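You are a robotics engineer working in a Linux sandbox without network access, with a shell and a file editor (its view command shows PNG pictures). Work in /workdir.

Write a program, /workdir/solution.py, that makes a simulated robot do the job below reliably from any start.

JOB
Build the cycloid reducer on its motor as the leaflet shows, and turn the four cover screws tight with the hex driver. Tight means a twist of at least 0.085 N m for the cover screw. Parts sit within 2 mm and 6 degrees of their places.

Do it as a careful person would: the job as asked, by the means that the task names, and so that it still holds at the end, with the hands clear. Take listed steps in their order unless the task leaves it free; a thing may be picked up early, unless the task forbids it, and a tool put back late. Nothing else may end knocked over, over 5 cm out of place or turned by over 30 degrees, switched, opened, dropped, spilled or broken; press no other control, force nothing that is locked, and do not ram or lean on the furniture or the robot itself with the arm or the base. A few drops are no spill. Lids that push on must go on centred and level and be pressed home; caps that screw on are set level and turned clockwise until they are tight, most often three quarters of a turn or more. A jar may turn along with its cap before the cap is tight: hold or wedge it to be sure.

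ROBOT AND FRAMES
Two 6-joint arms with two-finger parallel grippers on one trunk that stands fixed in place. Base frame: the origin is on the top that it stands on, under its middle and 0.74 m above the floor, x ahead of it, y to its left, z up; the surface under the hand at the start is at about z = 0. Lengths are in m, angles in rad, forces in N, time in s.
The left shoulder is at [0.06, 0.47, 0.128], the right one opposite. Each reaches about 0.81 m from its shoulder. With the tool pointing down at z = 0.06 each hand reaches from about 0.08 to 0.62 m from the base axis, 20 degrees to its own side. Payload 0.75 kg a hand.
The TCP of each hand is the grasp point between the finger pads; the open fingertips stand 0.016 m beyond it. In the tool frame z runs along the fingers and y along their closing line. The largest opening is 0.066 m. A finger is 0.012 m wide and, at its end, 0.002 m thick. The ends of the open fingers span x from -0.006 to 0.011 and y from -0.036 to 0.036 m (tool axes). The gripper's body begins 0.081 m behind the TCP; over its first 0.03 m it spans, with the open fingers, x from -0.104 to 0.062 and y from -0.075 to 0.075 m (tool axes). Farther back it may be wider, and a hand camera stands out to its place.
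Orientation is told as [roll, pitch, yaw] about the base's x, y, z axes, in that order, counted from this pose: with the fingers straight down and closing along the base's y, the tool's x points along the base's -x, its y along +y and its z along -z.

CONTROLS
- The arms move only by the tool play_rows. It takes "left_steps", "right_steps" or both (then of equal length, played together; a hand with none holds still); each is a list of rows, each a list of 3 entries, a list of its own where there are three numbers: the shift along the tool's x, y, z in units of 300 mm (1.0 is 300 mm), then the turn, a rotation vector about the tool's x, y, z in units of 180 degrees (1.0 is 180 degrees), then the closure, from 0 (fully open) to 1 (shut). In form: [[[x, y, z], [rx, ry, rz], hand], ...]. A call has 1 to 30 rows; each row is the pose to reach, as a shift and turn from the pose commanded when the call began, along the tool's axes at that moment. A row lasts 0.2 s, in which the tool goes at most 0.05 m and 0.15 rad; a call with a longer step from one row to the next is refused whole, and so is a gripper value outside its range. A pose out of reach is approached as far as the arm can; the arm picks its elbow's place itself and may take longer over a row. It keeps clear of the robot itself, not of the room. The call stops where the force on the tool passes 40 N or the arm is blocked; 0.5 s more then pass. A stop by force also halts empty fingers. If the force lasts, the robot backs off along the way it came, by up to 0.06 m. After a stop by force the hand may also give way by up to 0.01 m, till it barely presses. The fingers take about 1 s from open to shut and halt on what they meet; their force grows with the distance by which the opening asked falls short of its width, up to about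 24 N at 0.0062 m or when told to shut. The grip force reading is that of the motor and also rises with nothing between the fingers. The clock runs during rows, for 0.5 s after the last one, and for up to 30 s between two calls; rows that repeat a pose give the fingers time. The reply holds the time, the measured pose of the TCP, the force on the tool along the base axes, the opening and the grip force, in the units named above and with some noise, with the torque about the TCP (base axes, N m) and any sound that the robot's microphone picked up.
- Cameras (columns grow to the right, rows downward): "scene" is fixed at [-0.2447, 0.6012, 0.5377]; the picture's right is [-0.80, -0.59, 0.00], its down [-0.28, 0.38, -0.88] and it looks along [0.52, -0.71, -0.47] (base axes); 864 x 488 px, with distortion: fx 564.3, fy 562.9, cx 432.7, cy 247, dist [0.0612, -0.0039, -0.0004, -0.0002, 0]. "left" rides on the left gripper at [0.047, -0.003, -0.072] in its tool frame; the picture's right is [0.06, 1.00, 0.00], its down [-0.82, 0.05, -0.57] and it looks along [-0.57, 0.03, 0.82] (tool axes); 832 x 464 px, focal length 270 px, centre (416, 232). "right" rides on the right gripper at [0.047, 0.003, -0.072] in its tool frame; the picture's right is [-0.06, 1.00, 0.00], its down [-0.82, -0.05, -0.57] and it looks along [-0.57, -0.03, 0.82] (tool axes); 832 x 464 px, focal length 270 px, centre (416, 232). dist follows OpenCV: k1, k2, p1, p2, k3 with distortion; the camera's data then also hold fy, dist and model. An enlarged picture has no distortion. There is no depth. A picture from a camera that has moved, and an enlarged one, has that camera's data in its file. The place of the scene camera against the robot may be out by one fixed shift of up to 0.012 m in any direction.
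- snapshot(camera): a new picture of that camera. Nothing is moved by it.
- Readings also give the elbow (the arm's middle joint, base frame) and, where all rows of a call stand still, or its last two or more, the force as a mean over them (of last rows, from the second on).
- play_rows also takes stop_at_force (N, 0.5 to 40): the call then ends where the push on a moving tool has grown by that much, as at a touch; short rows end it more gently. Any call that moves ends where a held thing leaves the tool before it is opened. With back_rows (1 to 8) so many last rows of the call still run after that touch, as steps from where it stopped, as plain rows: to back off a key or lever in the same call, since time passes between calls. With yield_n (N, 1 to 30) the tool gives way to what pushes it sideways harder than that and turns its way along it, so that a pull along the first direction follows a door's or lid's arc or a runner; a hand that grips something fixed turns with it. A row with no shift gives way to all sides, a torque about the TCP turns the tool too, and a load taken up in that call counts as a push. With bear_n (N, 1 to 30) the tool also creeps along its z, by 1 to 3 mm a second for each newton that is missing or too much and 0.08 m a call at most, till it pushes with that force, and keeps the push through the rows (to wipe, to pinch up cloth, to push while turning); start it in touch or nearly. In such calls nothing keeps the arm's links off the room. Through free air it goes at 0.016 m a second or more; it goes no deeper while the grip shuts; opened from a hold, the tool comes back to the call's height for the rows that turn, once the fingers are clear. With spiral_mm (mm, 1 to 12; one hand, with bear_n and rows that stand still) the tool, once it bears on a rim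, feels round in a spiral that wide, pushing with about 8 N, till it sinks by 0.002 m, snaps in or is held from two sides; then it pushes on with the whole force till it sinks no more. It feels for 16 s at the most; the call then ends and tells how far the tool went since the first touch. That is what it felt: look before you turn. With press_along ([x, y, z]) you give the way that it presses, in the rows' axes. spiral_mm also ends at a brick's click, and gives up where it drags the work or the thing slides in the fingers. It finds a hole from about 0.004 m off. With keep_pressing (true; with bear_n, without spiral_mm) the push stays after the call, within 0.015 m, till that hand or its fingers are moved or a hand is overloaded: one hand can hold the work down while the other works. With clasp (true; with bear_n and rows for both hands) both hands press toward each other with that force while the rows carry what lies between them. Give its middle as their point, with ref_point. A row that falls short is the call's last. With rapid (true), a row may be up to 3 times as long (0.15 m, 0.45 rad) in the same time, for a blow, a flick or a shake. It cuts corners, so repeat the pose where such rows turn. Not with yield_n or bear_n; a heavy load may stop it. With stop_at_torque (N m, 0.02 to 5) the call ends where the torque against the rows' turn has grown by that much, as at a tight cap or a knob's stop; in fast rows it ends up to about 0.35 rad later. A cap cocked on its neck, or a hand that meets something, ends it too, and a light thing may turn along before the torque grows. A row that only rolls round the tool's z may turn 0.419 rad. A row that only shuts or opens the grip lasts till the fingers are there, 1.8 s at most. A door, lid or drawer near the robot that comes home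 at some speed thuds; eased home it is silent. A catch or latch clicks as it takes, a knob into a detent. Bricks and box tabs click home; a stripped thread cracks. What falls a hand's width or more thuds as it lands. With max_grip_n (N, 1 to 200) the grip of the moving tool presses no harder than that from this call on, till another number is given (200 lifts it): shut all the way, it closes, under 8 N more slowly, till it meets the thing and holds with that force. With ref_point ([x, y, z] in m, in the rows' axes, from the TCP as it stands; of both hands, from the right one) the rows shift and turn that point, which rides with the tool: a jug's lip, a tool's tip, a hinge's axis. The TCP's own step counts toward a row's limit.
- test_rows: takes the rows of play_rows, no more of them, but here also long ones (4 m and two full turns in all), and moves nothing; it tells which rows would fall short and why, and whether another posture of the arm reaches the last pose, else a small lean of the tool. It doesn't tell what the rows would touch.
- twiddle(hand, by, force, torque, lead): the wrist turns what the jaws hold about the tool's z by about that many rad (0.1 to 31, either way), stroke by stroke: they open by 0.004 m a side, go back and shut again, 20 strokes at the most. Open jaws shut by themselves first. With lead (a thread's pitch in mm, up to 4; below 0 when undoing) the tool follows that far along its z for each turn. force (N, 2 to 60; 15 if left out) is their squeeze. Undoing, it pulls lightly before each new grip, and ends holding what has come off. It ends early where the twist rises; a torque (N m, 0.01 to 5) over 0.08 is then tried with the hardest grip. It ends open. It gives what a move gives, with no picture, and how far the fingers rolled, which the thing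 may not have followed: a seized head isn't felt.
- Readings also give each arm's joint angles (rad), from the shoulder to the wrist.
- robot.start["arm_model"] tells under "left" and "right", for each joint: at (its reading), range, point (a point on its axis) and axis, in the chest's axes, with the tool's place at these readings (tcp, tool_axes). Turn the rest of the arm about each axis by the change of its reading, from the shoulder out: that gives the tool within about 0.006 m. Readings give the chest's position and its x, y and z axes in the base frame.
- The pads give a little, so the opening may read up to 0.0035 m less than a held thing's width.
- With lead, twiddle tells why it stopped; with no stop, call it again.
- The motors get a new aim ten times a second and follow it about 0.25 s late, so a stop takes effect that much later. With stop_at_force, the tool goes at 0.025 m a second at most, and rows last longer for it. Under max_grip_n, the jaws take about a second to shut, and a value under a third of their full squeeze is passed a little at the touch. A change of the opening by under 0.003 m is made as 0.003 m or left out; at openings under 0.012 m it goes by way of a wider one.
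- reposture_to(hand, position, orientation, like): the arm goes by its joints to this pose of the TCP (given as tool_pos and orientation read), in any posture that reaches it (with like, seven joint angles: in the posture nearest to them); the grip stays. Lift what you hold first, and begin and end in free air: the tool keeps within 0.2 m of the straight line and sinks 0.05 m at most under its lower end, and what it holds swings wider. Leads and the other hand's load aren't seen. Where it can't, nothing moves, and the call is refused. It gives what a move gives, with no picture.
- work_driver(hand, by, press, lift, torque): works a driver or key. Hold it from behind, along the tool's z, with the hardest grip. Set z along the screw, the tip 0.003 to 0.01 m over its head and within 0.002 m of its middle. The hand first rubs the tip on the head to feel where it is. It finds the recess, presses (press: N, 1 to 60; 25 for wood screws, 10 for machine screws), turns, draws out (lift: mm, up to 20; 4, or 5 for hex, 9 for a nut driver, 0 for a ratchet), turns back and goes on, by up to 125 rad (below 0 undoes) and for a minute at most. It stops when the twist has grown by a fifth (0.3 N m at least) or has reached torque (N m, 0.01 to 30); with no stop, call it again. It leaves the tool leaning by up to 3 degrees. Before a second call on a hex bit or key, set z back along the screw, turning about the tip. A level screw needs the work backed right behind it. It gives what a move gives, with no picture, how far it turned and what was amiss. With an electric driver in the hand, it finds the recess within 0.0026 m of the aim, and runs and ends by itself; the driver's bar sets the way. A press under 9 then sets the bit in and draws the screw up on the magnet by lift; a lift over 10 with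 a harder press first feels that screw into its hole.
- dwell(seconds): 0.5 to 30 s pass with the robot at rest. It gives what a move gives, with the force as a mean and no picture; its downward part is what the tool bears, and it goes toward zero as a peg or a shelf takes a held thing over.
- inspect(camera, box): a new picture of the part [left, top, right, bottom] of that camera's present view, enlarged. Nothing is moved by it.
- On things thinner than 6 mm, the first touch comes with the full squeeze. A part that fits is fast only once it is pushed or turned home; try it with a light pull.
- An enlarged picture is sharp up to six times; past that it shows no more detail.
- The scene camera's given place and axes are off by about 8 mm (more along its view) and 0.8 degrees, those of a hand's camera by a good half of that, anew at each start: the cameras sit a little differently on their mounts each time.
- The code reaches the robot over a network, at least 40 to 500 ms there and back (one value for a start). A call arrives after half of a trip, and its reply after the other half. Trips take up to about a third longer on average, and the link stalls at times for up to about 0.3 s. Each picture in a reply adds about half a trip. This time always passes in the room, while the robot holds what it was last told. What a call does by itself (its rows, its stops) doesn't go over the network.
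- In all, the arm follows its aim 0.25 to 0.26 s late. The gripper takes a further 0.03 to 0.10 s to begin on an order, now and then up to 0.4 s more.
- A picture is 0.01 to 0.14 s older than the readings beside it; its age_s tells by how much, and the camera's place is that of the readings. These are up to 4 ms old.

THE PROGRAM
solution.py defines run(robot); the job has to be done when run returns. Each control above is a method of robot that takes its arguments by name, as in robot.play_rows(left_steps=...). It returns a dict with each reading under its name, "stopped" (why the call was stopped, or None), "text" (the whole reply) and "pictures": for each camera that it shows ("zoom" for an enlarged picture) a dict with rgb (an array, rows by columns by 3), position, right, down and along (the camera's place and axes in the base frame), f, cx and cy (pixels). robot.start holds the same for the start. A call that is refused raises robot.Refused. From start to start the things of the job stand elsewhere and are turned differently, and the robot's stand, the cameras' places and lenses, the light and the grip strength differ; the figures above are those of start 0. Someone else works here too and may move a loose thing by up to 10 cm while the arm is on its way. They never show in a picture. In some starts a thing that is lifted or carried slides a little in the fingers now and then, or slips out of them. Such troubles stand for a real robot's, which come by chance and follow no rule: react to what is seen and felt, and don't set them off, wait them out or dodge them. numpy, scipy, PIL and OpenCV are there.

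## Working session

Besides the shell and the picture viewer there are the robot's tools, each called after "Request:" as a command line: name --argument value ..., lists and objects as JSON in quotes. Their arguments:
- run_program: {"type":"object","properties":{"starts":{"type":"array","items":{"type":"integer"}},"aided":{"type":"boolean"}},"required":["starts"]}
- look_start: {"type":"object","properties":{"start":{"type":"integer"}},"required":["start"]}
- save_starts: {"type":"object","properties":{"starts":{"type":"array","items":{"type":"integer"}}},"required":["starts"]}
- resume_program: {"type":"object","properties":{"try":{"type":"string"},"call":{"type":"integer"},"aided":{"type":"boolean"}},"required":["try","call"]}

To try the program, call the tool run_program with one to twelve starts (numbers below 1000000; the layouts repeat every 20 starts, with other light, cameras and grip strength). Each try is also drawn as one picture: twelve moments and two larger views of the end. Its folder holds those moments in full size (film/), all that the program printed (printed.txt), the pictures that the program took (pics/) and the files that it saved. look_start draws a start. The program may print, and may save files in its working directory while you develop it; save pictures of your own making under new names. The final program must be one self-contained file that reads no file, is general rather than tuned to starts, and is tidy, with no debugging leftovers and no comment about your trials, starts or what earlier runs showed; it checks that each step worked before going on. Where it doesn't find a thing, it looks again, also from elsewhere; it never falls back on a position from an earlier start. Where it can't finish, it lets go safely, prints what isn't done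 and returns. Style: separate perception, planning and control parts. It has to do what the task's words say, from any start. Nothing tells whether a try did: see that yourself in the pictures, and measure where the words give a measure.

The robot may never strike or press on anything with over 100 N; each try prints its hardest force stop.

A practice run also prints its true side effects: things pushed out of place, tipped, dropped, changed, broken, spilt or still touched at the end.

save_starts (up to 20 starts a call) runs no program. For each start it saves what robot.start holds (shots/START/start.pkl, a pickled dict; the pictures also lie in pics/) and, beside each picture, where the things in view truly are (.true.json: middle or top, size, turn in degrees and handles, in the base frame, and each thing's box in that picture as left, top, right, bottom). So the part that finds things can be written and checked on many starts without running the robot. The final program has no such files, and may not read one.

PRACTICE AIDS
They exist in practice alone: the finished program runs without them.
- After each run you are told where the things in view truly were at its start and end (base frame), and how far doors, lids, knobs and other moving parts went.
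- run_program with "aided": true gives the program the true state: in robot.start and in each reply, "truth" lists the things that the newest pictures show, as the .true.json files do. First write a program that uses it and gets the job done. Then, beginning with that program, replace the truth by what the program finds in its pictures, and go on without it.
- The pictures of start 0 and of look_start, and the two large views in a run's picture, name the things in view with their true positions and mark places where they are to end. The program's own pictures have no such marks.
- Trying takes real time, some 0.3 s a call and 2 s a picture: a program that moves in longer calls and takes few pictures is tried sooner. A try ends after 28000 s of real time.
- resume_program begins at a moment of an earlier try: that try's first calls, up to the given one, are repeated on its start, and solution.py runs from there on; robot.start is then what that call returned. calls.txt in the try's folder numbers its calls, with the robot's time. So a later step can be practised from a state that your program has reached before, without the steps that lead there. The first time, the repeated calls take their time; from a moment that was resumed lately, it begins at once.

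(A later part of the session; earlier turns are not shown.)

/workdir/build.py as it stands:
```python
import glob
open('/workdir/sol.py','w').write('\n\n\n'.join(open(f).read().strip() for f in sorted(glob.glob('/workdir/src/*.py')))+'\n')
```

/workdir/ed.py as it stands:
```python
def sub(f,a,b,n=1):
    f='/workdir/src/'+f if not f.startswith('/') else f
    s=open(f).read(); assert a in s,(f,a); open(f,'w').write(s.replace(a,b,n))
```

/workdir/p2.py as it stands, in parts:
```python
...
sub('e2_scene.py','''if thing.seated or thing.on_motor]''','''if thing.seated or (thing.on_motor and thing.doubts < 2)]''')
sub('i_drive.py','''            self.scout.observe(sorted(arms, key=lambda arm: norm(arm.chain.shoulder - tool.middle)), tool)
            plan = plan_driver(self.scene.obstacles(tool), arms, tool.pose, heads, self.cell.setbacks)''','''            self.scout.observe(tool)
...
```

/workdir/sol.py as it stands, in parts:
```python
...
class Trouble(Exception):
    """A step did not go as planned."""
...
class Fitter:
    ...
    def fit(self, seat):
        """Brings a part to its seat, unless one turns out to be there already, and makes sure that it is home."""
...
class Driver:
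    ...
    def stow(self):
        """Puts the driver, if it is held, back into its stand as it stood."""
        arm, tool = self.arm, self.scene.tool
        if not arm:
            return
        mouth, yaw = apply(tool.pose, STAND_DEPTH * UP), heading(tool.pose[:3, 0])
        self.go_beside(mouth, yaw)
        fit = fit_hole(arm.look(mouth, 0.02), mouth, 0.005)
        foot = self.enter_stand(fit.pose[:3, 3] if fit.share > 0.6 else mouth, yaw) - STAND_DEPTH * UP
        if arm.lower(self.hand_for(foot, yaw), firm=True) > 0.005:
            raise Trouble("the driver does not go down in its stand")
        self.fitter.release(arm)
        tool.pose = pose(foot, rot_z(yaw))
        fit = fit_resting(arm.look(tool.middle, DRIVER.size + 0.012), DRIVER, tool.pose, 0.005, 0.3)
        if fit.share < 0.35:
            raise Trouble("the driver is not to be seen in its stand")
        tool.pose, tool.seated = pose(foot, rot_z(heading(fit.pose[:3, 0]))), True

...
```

```bash
cd /workdir && cat src/h_fit.py src/z_run.py
```

```text
# ======================================================================================
# Control: taking, setting down and fitting
# ======================================================================================


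class Fitter:
    """Moves things with the fingers."""

    def __init__(self, cell, scout):
        self.cell, self.scene, self.scout = cell, cell.scene, scout

    def take(self, arm, thing, grasp):
        """Looks at a thing once more from just above, grips it, and lifts it."""
        kind, opening = thing.kind, grasp.width + PLAY
        clear = thing.highest - apply(thing.pose @ grasp.hand, TIP_CORNERS)[:, 2].min() + 0.003
        hover = max(HOVER, clear + 0.014)
        arm.grip(opening)
        self.cell.go(arm, arm.posture(shifted(thing.pose @ grasp.hand, hover * UP)))
        fit = fit_resting(arm.look(thing.middle, kind.size + 0.008), kind, thing.pose, 0.005)
        if fit.share < (0.35 if kind in (FLANGE, DRIVER) else 0.5):
            self.scene.blanks.append(thing.middle)
            raise Trouble("the %s is not under the fingers" % kind.name)
        thing.pose = fit.pose
        hand = thing.pose @ grasp.hand
        arm.sink(hand, clear)
        if arm.lower(hand, 0.001 if kind is SCREW else 0.0, firm=True) > 0.004:
            raise Trouble("the fingers met something above the %s" % kind.name)
        held = inverse(arm.hand) @ thing.pose
        arm.grip(0)
        if not min(kind.width, grasp.width) - 0.0035 < arm.opening < grasp.width + 0.0025:
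            raise Trouble("the fingers missed the %s" % kind.name)
        arm.load, arm.held = thing, shifted(held, (0, inverse(grasp.hand)[1, 3] - held[1, 3], 0))
        thing.seated = False
        if kind is BEARING and thing.on_motor:  # caught askew, it would lift the flange: turn it level first
            righted = turned(thing.pose, thing.middle, rot_vector(turn_onto(thing.pose[:3, 2], UP)))
            arm.glide(shifted(righted, 0.007 * UP) @ inverse(arm.held), 0.001)
        arm.rise(hover)

    def release(self, arm):
        """Eases the push, lets the load go where it is, and draws back."""
        sought = arm.chain.true_hand(arm.sought)
        arm.glide(shifted(sought, max(arm.hand[2, 3] - sought[2, 3] - 0.0007, 0) * UP))
        thing, arm.load = arm.load, None
        thing.pose = arm.hand @ arm.held
        arm.grip(arm.opening + PLAY)
        tips = apply(arm.hand, TIP_CORNERS)[:, 2].min()
        arm.rise(max(HOVER, thing.highest - tips + 0.015))

    def set_down(self, arm, target):
        """Sets the load down on the bench in this pose."""
        thing, hand = arm.load, target @ inverse(arm.held)
        self.cell.go(arm, arm.posture(shifted(hand, HOVER * UP)))
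        arm.sink(hand, 0.006)
        arm.lower(hand, 0.002)
        self.release(arm)
        thing.pose = target

    @staticmethod
    def coax(arm, hand, slack):
        """Lowers the load to this pose of the hand, circling where it catches; tells whether it got there."""
        if arm.load.kind is SCREW:
            return arm.lower(hand, 0.001, 0.002) <= slack
        efforts, left, tries = ((0.0025, 5), (0.003, 8)), arm.lower(hand), 0
        while left > slack and tries < len(efforts):
            before, left, tries = left, arm.circle(hand, arm.held[:3, 3], *efforts[tries]), tries + 1
            if before - left > 0.002:
                left, tries = arm.lower(hand), 0
        return left <= slack

    def insert(self, arm, seat, place):
        """Lowers the load to its place on the motor, trying round about where it does not go in; gives its pose."""
        aim, holds = Aim(0.7 * MM), []
        for _ in range(12):
            self.scout.check_hold(arm)
            holds.append(arm.held)
            if seat.kind is SCREW and angle_between(holds[0][:3, 2], arm.held[:3, 2]) > 7 * DEG:
                raise Trouble("the screw has turned in the fingers")
            target = (self.scout.sight_hole if seat.kind is SCREW else self.scout.sight)(arm, place)
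            hand = shifted(target, aim.shift) @ inverse(arm.held)
            arm.sink(hand, seat.entry + 0.003)
            if self.coax(arm, hand, seat.slack):
                return target
            aim.learn(apply(arm.last_free, arm.held[:3, 3]) - target[:3, 3], False)
            arm.glide(shifted(hand, seat.rise * UP))
        raise Trouble("the %s does not go in" % seat.kind.name)

    @staticmethod
    def centre_ring(arm, hand):
        """Circles with the bearing on the end of its shaft till it is past the chamfer."""
        for radius, force in ((0.002, 5), (0.003, 7), (0.0035, 9)):
            if arm.circle(hand, arm.held[:3, 3], radius, force) < 0.026:
                break

    def press_home(self, thing, seat):
        """Pushes a ring down its shaft with both fingertips, one on its high side; gives the arm that did it."""
        slant = thing.pose[:3, 2] * (1, 1, 0)
        targets = [(20 * abs(slant @ target[:3, 0]), target) for target in (seat @ turn for turn in thing.kind.turns())]
        plan = self.cell.planner(thing).press(targets, 0.032)
        if plan.arm is None:
            raise Trouble("no arm can press the %s" % thing.kind.name)
        arm, left = plan.arm, thing.highest - thing.kind.height - seat[2, 3]
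        self.cell.go(arm, arm.posture(shifted(plan.target @ plan.grasp.hand, (left + HOVER) * UP)))
        arm.grip(plan.grasp.width)
        hand = self.scout.sight(arm, inverse(self.scene.fixtures["motor"]) @ plan.target) @ plan.grasp.hand
        arm.sink(hand, left + 0.004)
        arm.lower(hand)
        arm.push(hand, TIP_CORNERS.mean(0))
        arm.glide(shifted(hand, (arm.height_over(hand) + HOVER) * UP), 0.005)
        return arm

    def true_cam(self):
        """Looks whether the disc has turned the cam on its shaft, and nudges the disc sideways till it is true."""
        disc, seat = self.scene.seated(DISC)[0], self.scene.fixtures["motor"] @ CAM_SEAT
        targets = [seat @ pose(-0.005 * UP, rot_z(turn)) for turn in (0, -0.4, 0.4)]
        plan = self.cell.planner(disc).press([(0.0, target) for target in targets], DISC.width + PLAY)
        if plan.arm is None:
            raise Trouble("no arm can reach the cam")
        arm, grasp = plan.arm, inverse(seat) @ plan.target @ plan.grasp.hand
        self.cell.go(arm, arm.posture(shifted(seat @ grasp, HOVER * UP)))
        arm.grip(plan.grasp.width)
        seat, reaches = self.scout.sight(arm, CAM_SEAT), {1: 0.0035, -1: 0.0035}
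        hand = seat @ grasp
        for tries in range(16):
            twist = cam_twist(arm.look(apply(seat, CAM.height * UP), 0.015), seat)
            if abs(twist) < (2.5 + 0.12 * tries) * DEG:
                return arm.rise(HOVER)
            if not tries:
                arm.sink(hand, 0.008)
                arm.lower(hand)
            way = 1 if twist < 0 else -1
            reaches[way] += 0.0004
            arm.move([arm.posture(shifted(hand, way * share * reaches[way] * hand[:3, 1]))
                      for share in (0.4, 0.7, 0.9, 1, 1, 1, 0.5, 0, 0)])
        raise Trouble("the cam does not turn")

    def settle(self, arm, thing, seat, target):
        """Looks at a part that was let go over its seat, pressing it if it is the bearing; True once it is home."""
        kind, motor = thing.kind, self.scene.fixtures["motor"]
        for _ in range(5):
            fit = fit_placed(arm.look(apply(target, kind.middle), kind.size + 0.012), kind, target, seat.slack)
            if fit.share < (0.6 if kind is SCREW else 0.4):
                if kind is SCREW:
                    thing.pose = kind.resting(apply(target, (COVER_TOP - seat.pose[2, 3]) * UP), 0, kind.tilts[0])
                return False
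            thing.pose, off = fit.pose, inverse(target) @ fit.pose
            slant = angle_between(off[:3, 2], UP)
            if off[2, 3] < 0.0015 and slant < (7 if kind is SCREW else 5) * DEG:
                twist = heading(off[:3, 0]) if kind.period else 0.0
                thing.pose, thing.seated = motor @ seat.pose @ pose(rotation=rot_z(twist)), True
            if thing.seated or kind is not BEARING or slant > 12 * DEG:
                return thing.seated
            arm = self.press_home(thing, target)
        raise Trouble("the bearing does not go down")

    def fetch(self, seat):
        """Takes up a part for this seat, by way of better places on the bench if need be; gives its target."""
        motor = self.scene.fixtures["motor"]
        target, rise = motor @ seat.pose, seat.rise
        plans = [(self.cell.planner(thing).direct(target, rise), thing) for thing in self.scene.loose(seat.kind)]
        plan, thing = min(plans, key=lambda pair: (not pair[1].on_motor, pair[0].cost))
        for _ in range(4):
            self.scout.observe(thing, plan.arm)
            plan, final = self.cell.planner(thing).plan(target, rise)
            if plan.arm is None:
                break
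            self.take(plan.arm, thing, plan.grasp)
            if final:
                self.cell.go(plan.arm, plan.arm.posture(shifted(plan.target, rise * UP) @ inverse(plan.arm.held)))
                return plan.arm, inverse(motor) @ plan.target
            self.set_down(plan.arm, plan.target)
        raise Trouble("no way to bring the %s to its seat" % seat.kind.name)

    def fit(self, seat):
        """Brings a part to its seat, unless one turns out to be there already, and makes sure that it is home."""
        for thing in self.scene.loose(seat.kind):
            if thing.on_motor:
                arm = self.scout.face(thing)
                if self.settle(arm, thing, seat, self.scout.sight(arm, seat.pose)):
                    return
        arm, place = self.fetch(seat)
        thing, target = arm.load, self.insert(arm, seat, place)
        if seat.kind is BEARING:
            self.centre_ring(arm, target @ inverse(arm.held))
        self.release(arm)
        if not self.settle(arm, thing, seat, target):
            raise Trouble("the %s is not on its seat" % seat.kind.name)

# ======================================================================================
# The job
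# ======================================================================================


class Job:
    """Takes the leaflet's steps in their order.  unsure is set after trouble, till the bench was looked over anew."""

    def __init__(self, robot):
        self.robot, self.cell = robot, Cell(robot)
        self.scene, self.scout = self.cell.scene, Scout(self.cell)
        self.fitter = Fitter(self.cell, self.scout)
        self.driver = Driver(self.cell, self.scout, self.fitter)
        self.unsure, self.cam_true = False, False

    def persist(self, step, tries):
        """Runs a step; after trouble it backs off and tries again."""
        for _ in range(tries):
            try:
                return step()
            except (Trouble, self.robot.Refused) as trouble:
                print("Trying again, since", trouble)
                with contextlib.suppress(Trouble, self.robot.Refused):
                    self.back_off()
        raise Trouble("too many tries")

    def back_off(self):
        """Remembers where it went wrong, and lifts the hand off whatever it touches."""
        arm, self.unsure = self.cell.active, True
        self.cell.setbacks.append((arm, arm.hand))
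        if arm.load and (arm.opening < 0.6 * arm.load.kind.width or arm.squeeze < 3):
            self.scene.let_fall(arm.load, arm.hand @ arm.held)
            arm.load = None
        if not arm.load:
            arm.grip(max(arm.opening, FULL_OPENING * (1 - arm.closure)) + PLAY * (arm.closure == 1))
        if arm.hand[2, 3] < 0.25:
            arm.rise(HOVER)

    def empty_hands(self):
        for arm in self.cell.arms:
            if arm.load:
                plan = self.cell.planner(arm.load).put_away(arm)
                if plan.arm is None:
                    raise Trouble("no place to set the %s down" % arm.load.kind.name)
                self.fitter.set_down(arm, plan.target)

    def fit_next(self, kind):
        self.empty_hands()
        if self.unsure or not self.scene.loose(kind):
            self.scene.find_parts(self.scout.views(self.scout.survey()), kind)
            self.unsure = False
        if not self.scene.loose(kind):
            raise Trouble("no %s is to be seen" % kind.name)
        self.fitter.fit(self.scene.next_seat(kind))

    def fit_all(self, kind):
        while len(self.scene.seated(kind)) < kind.count:
            self.cell.setbacks.clear()
            self.scene.blanks.clear()
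            self.persist(lambda: self.fit_next(kind), 12)

    def tighten_all(self):
        """Tightens the screws crosswise, and comes back to those that gave too much trouble."""
        screws = self.scene.seated(SCREW)
        screws = screws[::2] + screws[1::2]
        for screw in screws * 2:
            if not screw.tight:
                others = [other for other in screws if other is not screw and not other.tight]
                self.cell.setbacks.clear()
                with contextlib.suppress(Trouble):
                    self.persist(lambda: self.driver.tighten([screw, *others]), 5)

    def build(self):
        self.persist(self.scout.get_bearings, 6)
        for kind in PARTS:
            self.fit_all(kind)
            if kind is DISC and not self.scene.seated(FLANGE):
                with contextlib.suppress(Trouble):
                    self.persist(self.fitter.true_cam, 2)
                    self.cam_true = True
        self.tighten_all()

    def park_both(self):
        for arm in sorted(self.cell.arms, key=lambda arm: arm is not self.cell.active):
            self.cell.park(arm)

    def leave(self):
        """Puts the driver into its stand and anything that is still held on the bench, and draws the arms back."""
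        for step in (self.driver.stow, self.empty_hands, self.park_both):
            with contextlib.suppress(Trouble):
                self.persist(step, 4)

    def undone(self):
        missing = {kind: kind.count - len(self.scene.seated(kind)) for kind in PARTS}
        faults = ["%s: %d of %d not fitted" % (kind.name, count, kind.count)
                  for kind, count in missing.items() if count]
        slack = SCREW.count - sum(screw.tight for screw in self.scene.seated(SCREW))
        if slack:
            faults.append("screw: %d of %d not tight" % (slack, SCREW.count))
        if not self.cam_true:
            faults.append("the cam is not known to be set true")
        if self.scene.tool and not self.scene.tool.seated:
            faults.append("the driver is not back in its stand")
        return faults + ["the %s is still in the hand" % arm.load.kind.name for arm in self.cell.arms if arm.load]


def run(robot):
    job = Job(robot)
    with contextlib.suppress(Trouble):
        job.build()
    job.leave()
    print("Not done: " + "; ".join(job.undone()) if job.undone() else "The reducer is built and its screws are tight.")
```

```bash
cd /workdir && PYTHONPATH=. python3 - <<'E'
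from ed import sub
sub('i_drive.py','if fit.share < 0.35:\n            raise Trouble("the driver is not','if fit.share < 0.3:\n            raise Trouble("the driver is not')
E
python3 build.py && python3 lint.py; cp sol.py solution.py; rm -rf v/src_084; cp -r src v/src_084; cp sol.py v/sol_084.py; python3 -c "import solution; print('ok')"; grep -n "open(\|pickle\|import os\|truth" solution.py
(nohup bash -c 'while true; do echo $(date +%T) $(free -m | sed -n 2p); sleep 60; done' > mem.log 2>&1 &)
```

```text
blank lines 20 # Geometry.  A pose is a 4 x 4 matrix; lengths are
ok
```

Request:
run_program --starts '[229,232,234,236,222,224]'

```text
start 229: the program ran to its end; ended at 4053 s after 2135 calls; force stops 0; side effects: none; picture: runs/084_start229/film.png
truly, at the start (base frame, m): ring roller middle [0.629, 0.223, 0.008], turned -172.0 degrees; ring roller middle [0.245, 0.246, 0.008], turned 153.0 degrees; ring roller middle [0.269, 0.293, 0.008], turned 34.0 degrees; ring roller middle [0.304, 0.147, 0.008], turned 169.0 degrees; ring roller middle [0.369, 0.141, 0.008], turned 142.0 degrees; ring roller middle [0.325, 0.108, 0.008], turned -157.0 degrees; ring roller middle [0.198, 0.162, 0.008], turned 55.0 degrees; eccentric cam middle [0.407, -0.169, 0.009], turned -113.0 degrees; cycloid disc middle [0.438, 0.245, 0.009], turned -23.0 degrees; output flange middle [0.313, 0.228, 0.025], turned -157.0 degrees; output bearing middle [0.206, -0.085, 0.006], turned 54.0 degrees; reducer cover middle [0.382, -0.379, 0.01], turned -171.0 degrees; cover screw middle [0.198, 0.084, 0.004], turned 159.0 degrees; cover screw middle [0.141, 0.014, 0.004], turned -81.0 degrees; cover screw middle [0.173, -0.38, 0.004], turned 179.0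 degrees; cover screw middle [0.263, -0.028, 0.004], turned 141.0 degrees
truly, at the end (base frame, m): ring roller middle [0.335, -0.058, 0.068], turned 128.0 degrees; ring roller middle [0.351, 0.01, 0.068], turned 136.0 degrees; ring roller middle [0.327, -0.02, 0.068], turned -9.0 degrees; ring roller middle [0.413, -0.02, 0.068], turned 79.0 degrees; ring roller middle [0.404, -0.057, 0.068], turned 173.0 degrees; ring roller middle [0.37, -0.074, 0.068], turned 158.0 degrees; ring roller middle [0.389, 0.01, 0.068], turned 55.0 degrees; eccentric cam middle [0.37, -0.033, 0.069], turned -92.0 degrees; cycloid disc middle [0.37, -0.033, 0.069], turned -91.0 degrees; output flange middle [0.37, -0.03, 0.086], turned 151.0 degrees; output bearing middle [0.37, -0.031, 0.088], turned 40.0 degrees; reducer cover middle [0.37, -0.03, 0.096], turned -90.0 degrees; cover screw middle [0.422, -0.082, 0.088], turned 109.0 degrees; cover screw middle [0.318, 0.022, 0.088], turned -37.0 degrees; cover screw middle [0.422, 0.022, 0.092], turned 158.0 degrees; cover screw middle [0.318, -0.082, 0.088], turned 109.0 degrees
Trying again, since the roller is not where it was seen
Trying again, since no room to turn the driver
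Trying again, since no room to turn the driver
Trying again, since no room to turn the driver
Trying again, since no room to turn the driver
Trying again, since no room to turn the driver
Trying again, since no room to turn the driver
Trying again, since no room to turn the driver
Trying again, since no room to turn the driver
Trying again, since no room to turn the driver
Trying again, since no room to turn the driver
Not done: screw: 1 of 4 not tight

start 232: the program ran to its end; ended at 3015 s after 1883 calls; force stops 0; side effects: none; picture: runs/084_start232/film.png
truly, at the start (base frame, m): ring roller middle [0.287, 0.0, 0.008], turned -34.0 degrees; ring roller middle [0.481, -0.022, 0.008], turned -25.0 degrees; ring roller middle [0.226, -0.054, 0.008], turned -169.0 degrees; ring roller middle [0.424, 0.402, 0.008], turned 126.0 degrees; ring roller middle [0.299, 0.145, 0.008], turned 132.0 degrees; ring roller middle [0.28, 0.22, 0.008], turned 32.0 degrees; ring roller middle [0.543, 0.221, 0.008], turned -66.0 degrees; eccentric cam middle [0.254, 0.087, 0.009], turned 145.0 degrees; cycloid disc middle [0.412, 0.285, 0.009], turned -79.0 degrees; output flange middle [0.415, 0.141, 0.025], turned -63.0 degrees; output bearing middle [0.213, 0.006, 0.006], turned -86.0 degrees; reducer cover middle [0.454, -0.402, 0.01], turned -144.0 degrees; cover screw middle [0.348, 0.084, 0.004], turned -24.0 degrees; cover screw middle [0.131, -0.011, 0.004], turned 112.0 degrees; cover screw middle [0.399, -0.149, 0.004], turned -169.0 degrees; stubby hex driver middle [0.335, -0.255, 0.067], turned -90.0 degrees
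truly, at the end (base frame, m): ring roller middle [0.405, -0.058, 0.068], turned -49.0 degrees; ring roller middle [0.336, -0.058, 0.068], turned 84.0 degrees; ring roller middle [0.37, -0.074, 0.068], turned 174.0 degrees; ring roller middle [0.327, -0.02, 0.068], turned 81.0 degrees; ring roller middle [0.389, 0.01, 0.068], turned 161.0 degrees; ring roller middle [0.351, 0.01, 0.068], turned 15.0 degrees; ring roller middle [0.413, -0.02, 0.068], turned -97.0 degrees; eccentric cam middle [0.37, -0.033, 0.069], turned -87.0 degrees; cycloid disc middle [0.37, -0.033, 0.069], turned -150.0 degrees; output flange middle [0.37, -0.03, 0.086], turned -89.0 degrees; output bearing middle [0.37, -0.03, 0.088], turned -100.0 degrees; reducer cover middle [0.37, -0.03, 0.096], turned -90.0 degrees; cover screw middle [0.422, 0.022, 0.088], turned -118.0 degrees; cover screw middle [0.422, -0.082, 0.088], turned 124.0 degrees; cover screw middle [0.318, 0.022, 0.088], turned 23.0 degrees; cover screw middle [0.318, -0.082, 0.088], turned 135.0 degrees
Trying again, since the roller is not under the fingers
The reducer is built and its screws are tight.

start 234: the program ran to its end; ended at 3025 s after 1864 calls; force stops 0; side effects: none; picture: runs/084_start234/film.png
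truly, at the start (base frame, m): ring roller middle [0.339, 0.122, 0.008], turned -90.0 degrees; ring roller middle [0.339, 0.187, 0.008], turned 104.0 degrees; ring roller middle [0.252, 0.193, 0.008], turned 87.0 degrees; ring roller middle [0.297, 0.049, 0.008], turned -37.0 degrees; ring roller middle [0.215, -0.163, 0.008], turned -73.0 degrees; ring roller middle [0.202, 0.168, 0.008], turned 93.0 degrees; ring roller middle [0.082, 0.112, 0.008], turned 106.0 degrees; eccentric cam middle [0.426, -0.096, 0.009], turned 52.0 degrees; cycloid disc middle [0.302, 0.338, 0.009], turned 72.0 degrees; output flange middle [0.102, 0.22, 0.025], turned 98.0 degrees; output bearing middle [0.417, -0.308, 0.006], turned -143.0 degrees; reducer cover middle [0.442, -0.434, 0.01], turned 168.0 degrees; cover screw middle [0.243, -0.198, 0.004], turned -115.0 degrees; cover screw middle [0.356, -0.251, 0.004], turned -93.0 degrees; cover screw middle [0.002, -0.19, 0.004], turned -116.0 degrees; cover screw middle [0.171, -0.182, 0.004], turned -128.0 degrees
truly, at the end (base frame, m): ring roller middle [0.339, -0.04, 0.068], turned -105.0 degrees; ring roller middle [0.301, -0.04, 0.068], turned 119.0 degrees; ring roller middle [0.277, -0.07, 0.068], turned 87.0 degrees; ring roller middle [0.354, -0.108, 0.068], turned -7.0 degrees; ring roller middle [0.32, -0.124, 0.068], turned -88.0 degrees; ring roller middle [0.286, -0.107, 0.068], turned -162.0 degrees; ring roller middle [0.363, -0.07, 0.068], turned 76.0 degrees; eccentric cam middle [0.32, -0.083, 0.069], turned -90.0 degrees; cycloid disc middle [0.32, -0.082, 0.069], turned 150.0 degrees; output flange middle [0.32, -0.08, 0.086], turned -149.0 degrees; output bearing middle [0.32, -0.08, 0.088], turned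 -112.0 degrees; reducer cover middle [0.32, -0.08, 0.096], turned 180.0 degrees; cover screw middle [0.268, -0.132, 0.088], turned 129.0 degrees; cover screw middle [0.268, -0.028, 0.088], turned -12.0 degrees; cover screw middle [0.372, -0.132, 0.088], turned 177.0 degrees; cover screw middle [0.372, -0.028, 0.088], turned 11.0 degrees
Trying again, since the roller is not where it was seen
The reducer is built and its screws are tight.

start 236: the program ran to its end; ended at 2747 s after 1700 calls; force stops 0; side effects: none; picture: runs/084_start236/film.png
truly, at the start (base frame, m): ring roller middle [0.298, 0.286, 0.008], turned -166.0 degrees; ring roller middle [0.267, 0.397, 0.008], turned 29.0 degrees; ring roller middle [0.247, 0.438, 0.008], turned 48.0 degrees; ring roller middle [0.462, 0.224, 0.008], turned 119.0 degrees; ring roller middle [0.206, 0.466, 0.008], turned 140.0 degrees; ring roller middle [0.386, 0.189, 0.008], turned 130.0 degrees; ring roller middle [0.169, 0.081, 0.008], turned 41.0 degrees; eccentric cam middle [0.312, 0.225, 0.009], turned 43.0 degrees; cycloid disc middle [0.407, 0.297, 0.009], turned 110.0 degrees; output flange middle [0.425, -0.075, 0.025], turned -156.0 degrees; output bearing middle [0.151, -0.202, 0.006], turned 29.0 degrees; reducer cover middle [0.372, -0.286, 0.01], turned 97.0 degrees; cover screw middle [0.388, -0.177, 0.004], turned -137.0 degrees; cover screw middle [0.491, 0.175, 0.004], turned 63.0 degrees; cover screw middle [0.246, 0.107, 0.004], turned -162.0 degrees; cover screw middle [0.439, -0.15, 0.004], turned -11.0 degrees
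truly, at the end (base frame, m): ring roller middle [0.389, 0.11, 0.068], turned 179.0 degrees; ring roller middle [0.351, 0.11, 0.068], turned -1.0 degrees; ring roller middle [0.327, 0.08, 0.068], turned 3.0 degrees; ring roller middle [0.37, 0.026, 0.068], turned 91.0 degrees; ring roller middle [0.336, 0.042, 0.068], turned 140.0 degrees; ring roller middle [0.405, 0.042, 0.068], turned 113.0 degrees; ring roller middle [0.413, 0.08, 0.068], turned 71.0 degrees; eccentric cam middle [0.37, 0.067, 0.069], turned -89.0 degrees; cycloid disc middle [0.37, 0.067, 0.069], turned 90.0 degrees; output flange middle [0.37, 0.07, 0.086], turned -152.0 degrees; output bearing middle [0.37, 0.07, 0.088], turned -109.0 degrees; reducer cover middle [0.37, 0.07, 0.096], turned 0.0 degrees; cover screw middle [0.422, 0.018, 0.088], turned -165.0 degrees; cover screw middle [0.318, 0.018, 0.088], turned -71.0 degrees; cover screw middle [0.318, 0.122, 0.088], turned 174.0 degrees; cover screw middle [0.422, 0.122, 0.088], turned -163.0 degrees
Trying again, since a pose is beyond the left arm's reach
Trying again, since a pose is beyond the left arm's reach
Trying again, since a pose is beyond the left arm's reach
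Trying again, since a pose is beyond the left arm's reach
Not done: the driver is not back in its stand

start 222: the program ran to its end; ended at 4595 s after 2617 calls; force stops 0; side effects: none; picture: runs/084_start222/film.png
truly, at the start (base frame, m): ring roller middle [0.328, 0.356, 0.008], turned 152.0 degrees; ring roller middle [0.417, 0.232, 0.008], turned 163.0 degrees; ring roller middle [0.315, 0.125, 0.008], turned -12.0 degrees; ring roller middle [0.261, -0.049, 0.008], turned 7.0 degrees; ring roller middle [0.382, -0.228, 0.008], turned -144.0 degrees; ring roller middle [0.267, -0.126, 0.008], turned -146.0 degrees; ring roller middle [0.371, 0.281, 0.008], turned -108.0 degrees; eccentric cam middle [0.31, 0.203, 0.009], turned -179.0 degrees; cycloid disc middle [0.127, 0.084, 0.009], turned -112.0 degrees; output flange middle [0.434, 0.138, 0.025], turned 82.0 degrees; output bearing middle [0.461, -0.148, 0.006], turned 51.0 degrees; reducer cover middle [0.386, -0.392, 0.01], turned -46.0 degrees; cover screw middle [0.482, -0.204, 0.004], turned 140.0 degrees; cover screw middle [0.229, -0.062, 0.004], turned -158.0 degrees; cover screw middle [0.387, -0.155, 0.004], turned 91.0 degrees; cover screw middle [0.187, -0.133, 0.004], turned 137.0 degrees
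truly, at the end (base frame, m): ring roller middle [0.335, -0.057, 0.068], turned -177.0 degrees; ring roller middle [0.351, 0.01, 0.068], turned 129.0 degrees; ring roller middle [0.389, 0.01, 0.068], turned 5.0 degrees; ring roller middle [0.37, -0.074, 0.068], turned -9.0 degrees; ring roller middle [0.413, -0.02, 0.068], turned -24.0 degrees; ring roller middle [0.404, -0.057, 0.068], turned -166.0 degrees; ring roller middle [0.327, -0.02, 0.068], turned -134.0 degrees; eccentric cam middle [0.37, -0.033, 0.069], turned -90.0 degrees; cycloid disc middle [0.37, -0.032, 0.069], turned -150.0 degrees; output flange middle [0.37, -0.03, 0.086], turned 89.0 degrees; output bearing middle [0.37, -0.03, 0.088], turned 75.0 degrees; reducer cover middle [0.37, -0.03, 0.096], turned 0.0 degrees; cover screw middle [0.318, 0.022, 0.088], turned 132.0 degrees; cover screw middle [0.318, -0.082, 0.088], turned 122.0 degrees; cover screw middle [0.422, -0.082, 0.088], turned 151.0 degrees; cover screw middle [0.422, 0.022, 0.088], turned -96.0 degrees
Trying again, since no room to turn the driver
Trying again, since no room to turn the driver
The reducer is built and its screws are tight.

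start 224: the program ran to its end; ended at 2835 s after 1805 calls; force stops 0; side effects: none; picture: runs/084_start224/film.png
truly, at the start (base frame, m): ring roller middle [0.19, 0.11, 0.008], turned -22.0 degrees; ring roller middle [0.413, 0.095, 0.008], turned -92.0 degrees; ring roller middle [0.299, 0.115, 0.008], turned 10.0 degrees; ring roller middle [0.353, 0.138, 0.008], turned 112.0 degrees; ring roller middle [0.354, 0.086, 0.008], turned 127.0 degrees; ring roller middle [0.114, 0.245, 0.008], turned 26.0 degrees; ring roller middle [0.126, 0.017, 0.008], turned -147.0 degrees; eccentric cam middle [0.236, -0.097, 0.009], turned 39.0 degrees; cycloid disc middle [0.265, 0.275, 0.009], turned 61.0 degrees; output flange middle [0.439, 0.329, 0.025], turned -103.0 degrees; output bearing middle [0.131, -0.209, 0.006], turned 128.0 degrees; reducer cover middle [0.315, -0.414, 0.01], turned 98.0 degrees; cover screw middle [0.086, -0.343, 0.004], turned -143.0 degrees; cover screw middle [0.141, -0.025, 0.004], turned 125.0 degrees; cover screw middle [0.402, -0.318, 0.004], turned -127.0 degrees; cover screw middle [0.29, -0.319, 0.004], turned -170.0 degrees
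truly, at the end (base frame, m): ring roller middle [0.301, 0.009, 0.068], turned -23.0 degrees; ring roller middle [0.354, -0.057, 0.068], turned -99.0 degrees; ring roller middle [0.277, -0.02, 0.068], turned -6.0 degrees; ring roller middle [0.339, 0.009, 0.068], turned 97.0 degrees; ring roller middle [0.363, -0.02, 0.068], turned 112.0 degrees; ring roller middle [0.286, -0.057, 0.068], turned -6.0 degrees; ring roller middle [0.32, -0.074, 0.068], turned -179.0 degrees; cycloid disc middle [0.32, -0.033, 0.069], turned 30.0 degrees; output flange middle [0.32, -0.03, 0.086], turned -149.0 degrees; output bearing middle [0.32, -0.03, 0.088], turned 113.0 degrees; reducer cover middle [0.321, -0.03, 0.096], turned -180.0 degrees; cover screw middle [0.268, 0.022, 0.088], turned 141.0 degrees; cover screw middle [0.372, 0.022, 0.088], turned -69.0 degrees; cover screw middle [0.372, -0.082, 0.088], turned 176.0 degrees; cover screw middle [0.268, -0.082, 0.088], turned -67.0 degrees; stubby hex driver middle [0.284, -0.255, 0.067], turned -90.0 degrees
Trying again, since the roller is not where it was seen
Trying again, since the cam is not under the fingers
Trying again, since the cam is not where it was seen
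Trying again, since the cam is not where it was seen
The reducer is built and its screws are tight.
```

```bash
cd /workdir && tail -3 mem.log && sort -k4 -n mem.log | tail -2; ls runs/084_start229 | head; ls runs/084_start229/pics | wc -l; tail -30 runs/084_start236/calls.txt | cut -c1-250
```

```text
05:30:11 Mem: 3984 359 3644 13 205 3625
05:31:11 Mem: 3984 367 3627 13 222 3617
05:32:11 Mem: 3984 367 3627 13 222 3617
04:16:10 Mem: 3984 1536 2252 13 491 2448
03:36:10 Mem: 3984 1586 2020 13 673 2397
calls.txt
film
film.png
pics
printed.txt
solution.py
654
1671 2711.0 s play_rows
1672 2712.0 s play_rows
1673 2712.1 s inspect
1674 2714.3 s play_rows
1675 2714.3 s inspect
1676 2714.6 s inspect
1677 2716.3 s play_rows
1678 2717.7 s play_rows
1679 2717.8 s inspect
1680 2718.0 s inspect
1681 2719.7 s play_rows
1682 2720.9 s play_rows
1683 2721.0 s inspect
1684 2721.2 s inspect
1685 2722.9 s play_rows
1686 2724.3 s play_rows
1687 2724.4 s inspect
1688 2724.6 s inspect
1689 2726.3 s play_rows
1690 2732.1 s play_rows
1691 2734.4 s play_rows
1692 2735.4 s play_rows
1693 2736.4 s play_rows
1694 2737.6 s play_rows
1695 2738.8 s play_rows
1696 2739.8 s play_rows
1697 2740.6 s play_rows
1698 2741.6 s play_rows
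1699 2743.8 s play_rows
1700 2746.6 s play_rows
```

```bash
cd /workdir && cat src/e4_drive.py src/g_cell.py
```

```text
# ======================================================================================
# Planning: the driver's grasp and its strokes
# ======================================================================================

SIXTH = 60 * DEG


def driver_grasp(yaw, lean):
    """The hand in the driver's frame, on two flats of the handle, with the camera on the lower side."""
    rotation = hand_rotation(yaw, -lean)
    return pose(DRIVER.hold * UP - rotation @ HANDLE_PAD, rotation)


def straightened(held, straight, share):
    """The driver's pose in the hand, swung part of the way back to a former direction about the fingers' hold."""
    return turned(held, HANDLE_PAD, share * rot_vector(turn_onto(held[:3, 2], straight[:3, 2])))


def stroke_span(obstacles, chain, held, head):
    """The least and the greatest yaw of the widest stroke that the arm can make on this screw head, or None."""
    yaws = np.arange(120) * 6 * DEG
    postures = []
    for yaw in yaws[:60]:
        low, high = (chain.reach(pose(head + lift * UP, rot_z(yaw)) @ inverse(held)) for lift in (-0.004, 0.016))
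        easy = max(strain(chain, low), strain(chain, high)) < 1.5
        postures.append(low if easy and obstacles.arm_gap(chain, low, DRIVER.width) > 0.012 else None)
    best, first = (0.0, 0.0), 0
    for k, (before, here) in enumerate(zip(postures * 2, (postures * 2)[1:]), 1):
        if before is None or here is None or np.abs(here - before).max() > 0.3:
            first = k
        best = max(best, (yaws[first], yaws[k]), key=lambda span: span[1] - span[0])
    sixths = min(int((best[1] - best[0] - 14 * DEG) // SIXTH), 4)
    return tuple(sum(best) / 2 + way * (sixths * SIXTH + 5 * DEG) / 2 for way in (-1, 1)) if sixths > 0 else None


def plan_driver(obstacles, arms, placement, heads, setbacks):
    """The arm and grasp that serve the first of these screw heads, and the others as well as may be."""
    best = Plan()
    for arm in arms:
        for lean in np.array([15, 24, 30, 35, 39]) * DEG:
            hands = [driver_grasp(k * SIXTH, lean) for k in range(6)]
            costs = [approach_cost(obstacles, arm.chain, placement @ hand, DRIVER.width + PLAY, 0.07)
                     + setback_cost(setbacks, arm, placement @ hand) for hand in hands]
            if min(costs) < math.inf:
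                hand = hands[np.argmin(costs)]
                strokes = [stroke_span(obstacles, arm.chain, inverse(hand), head) for head in heads]
                cost = min(costs) + sum(2 * (1 + lean) / (span[1] - span[0]) if span else 4 for span in strokes)
                if strokes[0] and cost < best.cost:
                    best = Plan(cost, arm, Grasp(hand, DRIVER.width, 0.0))
    return best


# ======================================================================================
# Control: both arms in the scene, and going to look at things
# ======================================================================================


class Cell:
    """Both arms, what they know of the scene, and the hand poses at which something went wrong."""

    def __init__(self, robot):
        self.arms = [Arm(robot, "left"), Arm(robot, "right")]
        self.scene, self.setbacks, self.active = Scene(), [], self.arms[0]

    def planner(self, thing):
        return Planner(self.scene, self.arms, thing, self.setbacks)

    def park(self, arm):
        if not arm.parked:
            self.active = arm
            home = pose([0.3, 0.44 * arm.chain.outward, 0.32], hand_rotation(0))
            arm.travel(self.scene.obstacles(arm.load), arm.posture(home))
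            arm.parked = True

    def go(self, arm, angles):
        """Takes one arm to these joint angles, with the other out of its way."""
        self.park(self.arms[arm is self.arms[0]])
        self.active = arm
        arm.travel(self.scene.obstacles(arm.load), angles)


class Scout:
    """Takes the cameras to where they see what is needed, and keeps the scene up to date."""

    WIDE, FINGERTIPS = [187, 0, 645, 255.4], [187, 20, 645, 275.4]
    HAND_TURNS = [(2.4, 0.7), (1.2, -0.7), (0, -0.8), (-1.2, -0.7), (-2.4, 0.7), (-1.4, 0.1), (0, 0.15)]
    FAR_VIEWS = [(0, -0.2, 0.27), (0.8, -0.1, 0.27), (-0.8, -0.1, 0.27), (0, -0.5, 0.29)]
    NEAR_VIEWS = [(0, -0.6, 0.19), (0.7, -0.5, 0.2), (1.2, -0.6, 0.19), (1.6, 0, 0.19), (0.5, 0.3, 0.2), (0, 0, 0.17),
                  (-0.5, 0.3, 0.2), (-1.6, 0, 0.19), (-1.2, -0.6, 0.19), (-0.7, -0.5, 0.2)]

    def __init__(self, cell):
        self.cell, self.scene, self.calibration, self.surveys = cell, cell.scene, None, 0

    def survey(self):
        """Pictures of the whole bench, each time from other places, as (arm, joint angles, view)."""
        aside, self.surveys = (0, 0.06, -0.03, 0.12)[self.surveys % 4], self.surveys + 1
        shots = []
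        for arm in sorted(self.cell.arms, key=lambda arm: arm.parked):
            for angles in survey_postures(arm.chain, aside):
                self.cell.go(arm, angles)
                arm.grip(FULL_OPENING)
                view = arm.picture(self.WIDE)
                shots.append((arm, arm.angles, view))
        return shots

    @staticmethod
    def views(shots):
        """The views, placed by what is known of the arms by now."""
        for arm, angles, view in shots:
            view.camera = arm.chain.true_hand(angles) @ arm.mount
        return [view for _, _, view in shots]

    def find_mount(self, arm):
        """Turns the open hand about, and finds the camera's seat on it from where it sees the fingertips."""
        pairs, offs = [], []
        for yaw, pitch in self.HAND_TURNS:
            self.cell.go(arm, arm.posture(pose([0.3, 0.42 * arm.chain.outward, 0.32], hand_rotation(yaw, pitch))))
            arm.note(arm.robot.dwell(seconds=3))
            view = arm.inspect(self.FINGERTIPS)
            pairs.append((arm.reading, view.camera))
            fit = fit_fingers(view, view.camera @ inverse(arm.mount), arm.opening)
            if fit.share > 0.8:
                offs.append(pose_twist(inverse(fit.pose) @ view.camera @ inverse(arm.mount)))
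        if not offs:
            raise Trouble("the %s camera doesn't make out its fingers" % arm.side)
        arm.mount, arm.given_lens = twist_pose(np.median(offs, 0)) @ arm.mount, GivenLens(pairs)

    def calibrate(self, arm, motor, vantages):
        """Looks at the motor, believed to be at this pose, from several sides; tells how often it was made out."""
        shape, obstacles, before = motor_shape(), self.scene.obstacles(), self.calibration.count(arm.chain)
        for yaw, pitch, distance in vantages:
            rotation = hand_rotation(heading(motor[:3, 3] - arm.chain.shoulder) + yaw, pitch)
            angles = vantage(arm.chain, arm.mount, motor[:3, 3], rotation, distance)
            if strain(arm.chain, angles) < 0.5 and obstacles.arm_gap(arm.chain, angles, FULL_OPENING) > 0.015:
                self.cell.go(arm, angles)
                reach, sweep = ((0.055, 6.2), (0.02, 0.2), (0.008, 0.1))[min(self.calibration.count(arm.chain), 2)]
                view = arm.look(motor[:3, 3], 0.067 + reach)
                fit = fit_motor(view, shape, motor, reach, sweep)
                if fit.share > 0.45:
                    self.calibration.add(arm.chain, arm.angles, fit)
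                    motor = self.calibration.motor
        return self.calibration.count(arm.chain) - before

    def get_bearings(self):
        """Finds the cameras' seats, the arms' errors, the fixtures and the parts."""
        arms = self.cell.arms
        self.calibration = Calibration([arm.chain for arm in arms])
        for arm in arms:
            self.find_mount(arm)
        for _ in range(2):
            shots = self.survey()
            for _, place in spot(self.views(shots), "motor")[:2]:
                for arm in sorted(arms, key=lambda arm: arm.parked):
                    if self.calibration.count(arm.chain) < 2:
                        known, seen = self.calibration.motor, shifted(place, PLATE_HEIGHT * UP)
                        self.calibrate(arm, seen if known is None else known, self.FAR_VIEWS)
            if all(self.calibration.count(arm.chain) for arm in arms) and self.scene.find_fixtures(self.views(shots)):
                break
        else:
            raise Trouble("the motor, the driver, the rack or the leaflet was not found")
        self.scene.fixtures["motor"] = self.calibration.motor
        if not all([self.calibrate(arm, self.calibration.motor, self.NEAR_VIEWS) for arm in arms]):
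            raise Trouble("the motor was not made out from close by")
        self.scene.fixtures["motor"] = self.calibration.motor
        self.scene.find_fixtures(self.views(shots))
        self.scene.find_parts(self.views(shots))

    def face(self, thing, preferred=None):
        """Takes an arm to where it has a free view of a thing; gives that arm."""
        kind, obstacles = thing.kind, self.scene.obstacles()
        pitches = (-0.75, -0.6, -0.45) * (kind in (FLANGE, DRIVER)) + (0, -0.2, 0.2, -0.4, 0.4, -0.6)
        point = obstacles.above(np.array([*thing.middle[:2], thing.highest]))
        distance = 0.13 + 1.2 * min(kind.size, 0.05)
        for arm in sorted(self.cell.arms, key=lambda arm: (arm is not preferred, norm(arm.chain.shoulder - point))):
            angles = choose_vantage(obstacles, arm, point, distance, pitches, self.cell.setbacks)
            if angles is not None:
                self.cell.go(arm, angles)
                arm.grip(FULL_OPENING)
                return arm
        raise Trouble("no clear view of the %s" % kind.name)

    def observe(self, thing, preferred=None):
        """Measures the pose of a thing that rests somewhere."""
        kind = thing.kind
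        view = self.face(thing, preferred).look(thing.middle, kind.size + 0.014)
        view.blocked |= view.outline([block for other in self.scene.seated(kind) if other is not thing
                                      for block in placed(kind.slabs, other.pose)], 0)
        fit = fit_fallen(view, kind, thing.pose, 0.012)
        if fit.share < (0.4 if kind is FLANGE else 0.55) or not self.scene.could_rest(thing, fit.pose):
            self.scene.blanks.append(thing.middle)
            raise Trouble("the %s is not where it was seen" % kind.name)
        thing.pose = shifted(fit.pose, max(-apply(fit.pose, kind.points)[:, 2].min(), 0) * UP)

    def check_hold(self, arm):
        """Measures how the load lies in the fingers."""
        kind = arm.load.kind
        view = arm.look(apply(arm.hand @ arm.held, kind.middle), kind.size + 0.008)
        fit = fit_held(view, kind, arm.hand, arm.held)
        if fit.share < 0.7 and kind is not DRIVER:
            fit = fit_held(view, kind, arm.hand, arm.held, 2.5)
        if fit.share < (0.42 if kind in (FLANGE, DRIVER) else 0.5):
            raise Trouble("the %s does not lie in the fingers as it should" % kind.name)
        arm.held = inverse(arm.hand) @ fit.pose

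    @staticmethod
    def look_past_load(arm, point, radius):
        view = arm.look(point, radius)
        if arm.load:
            view.blocked |= view.outline(placed(arm.load.kind.slabs, arm.hand @ arm.held), 0.0067)
        return view

    def sight(self, arm, seat):
        """The pose of a seat on the motor, as this arm finds it in its present posture."""
        motor = self.scene.fixtures["motor"]
        fit = fit_assembly(self.look_past_load(arm, apply(motor, seat[:3, 3]), 0.055), self.scene.assembly(), motor)
        return (fit.pose if fit.share > 0.4 and fit.count > 100 else motor) @ seat

    def sight_hole(self, arm, seat):
        """The pose of a screw's seat, going by the hole in the cover."""
        seen = self.sight(arm, seat)
        mouth = apply(seen, (COVER_TOP - seat[2, 3]) * UP)
        fit = fit_hole(self.look_past_load(arm, mouth, 0.012), mouth, 0.0012)
        shift = fit.pose[:3, 3] - mouth
        return shifted(seen, shift) if fit.share > 0.6 and fit.count > 20 and norm(shift) < 0.0018 else seen
```

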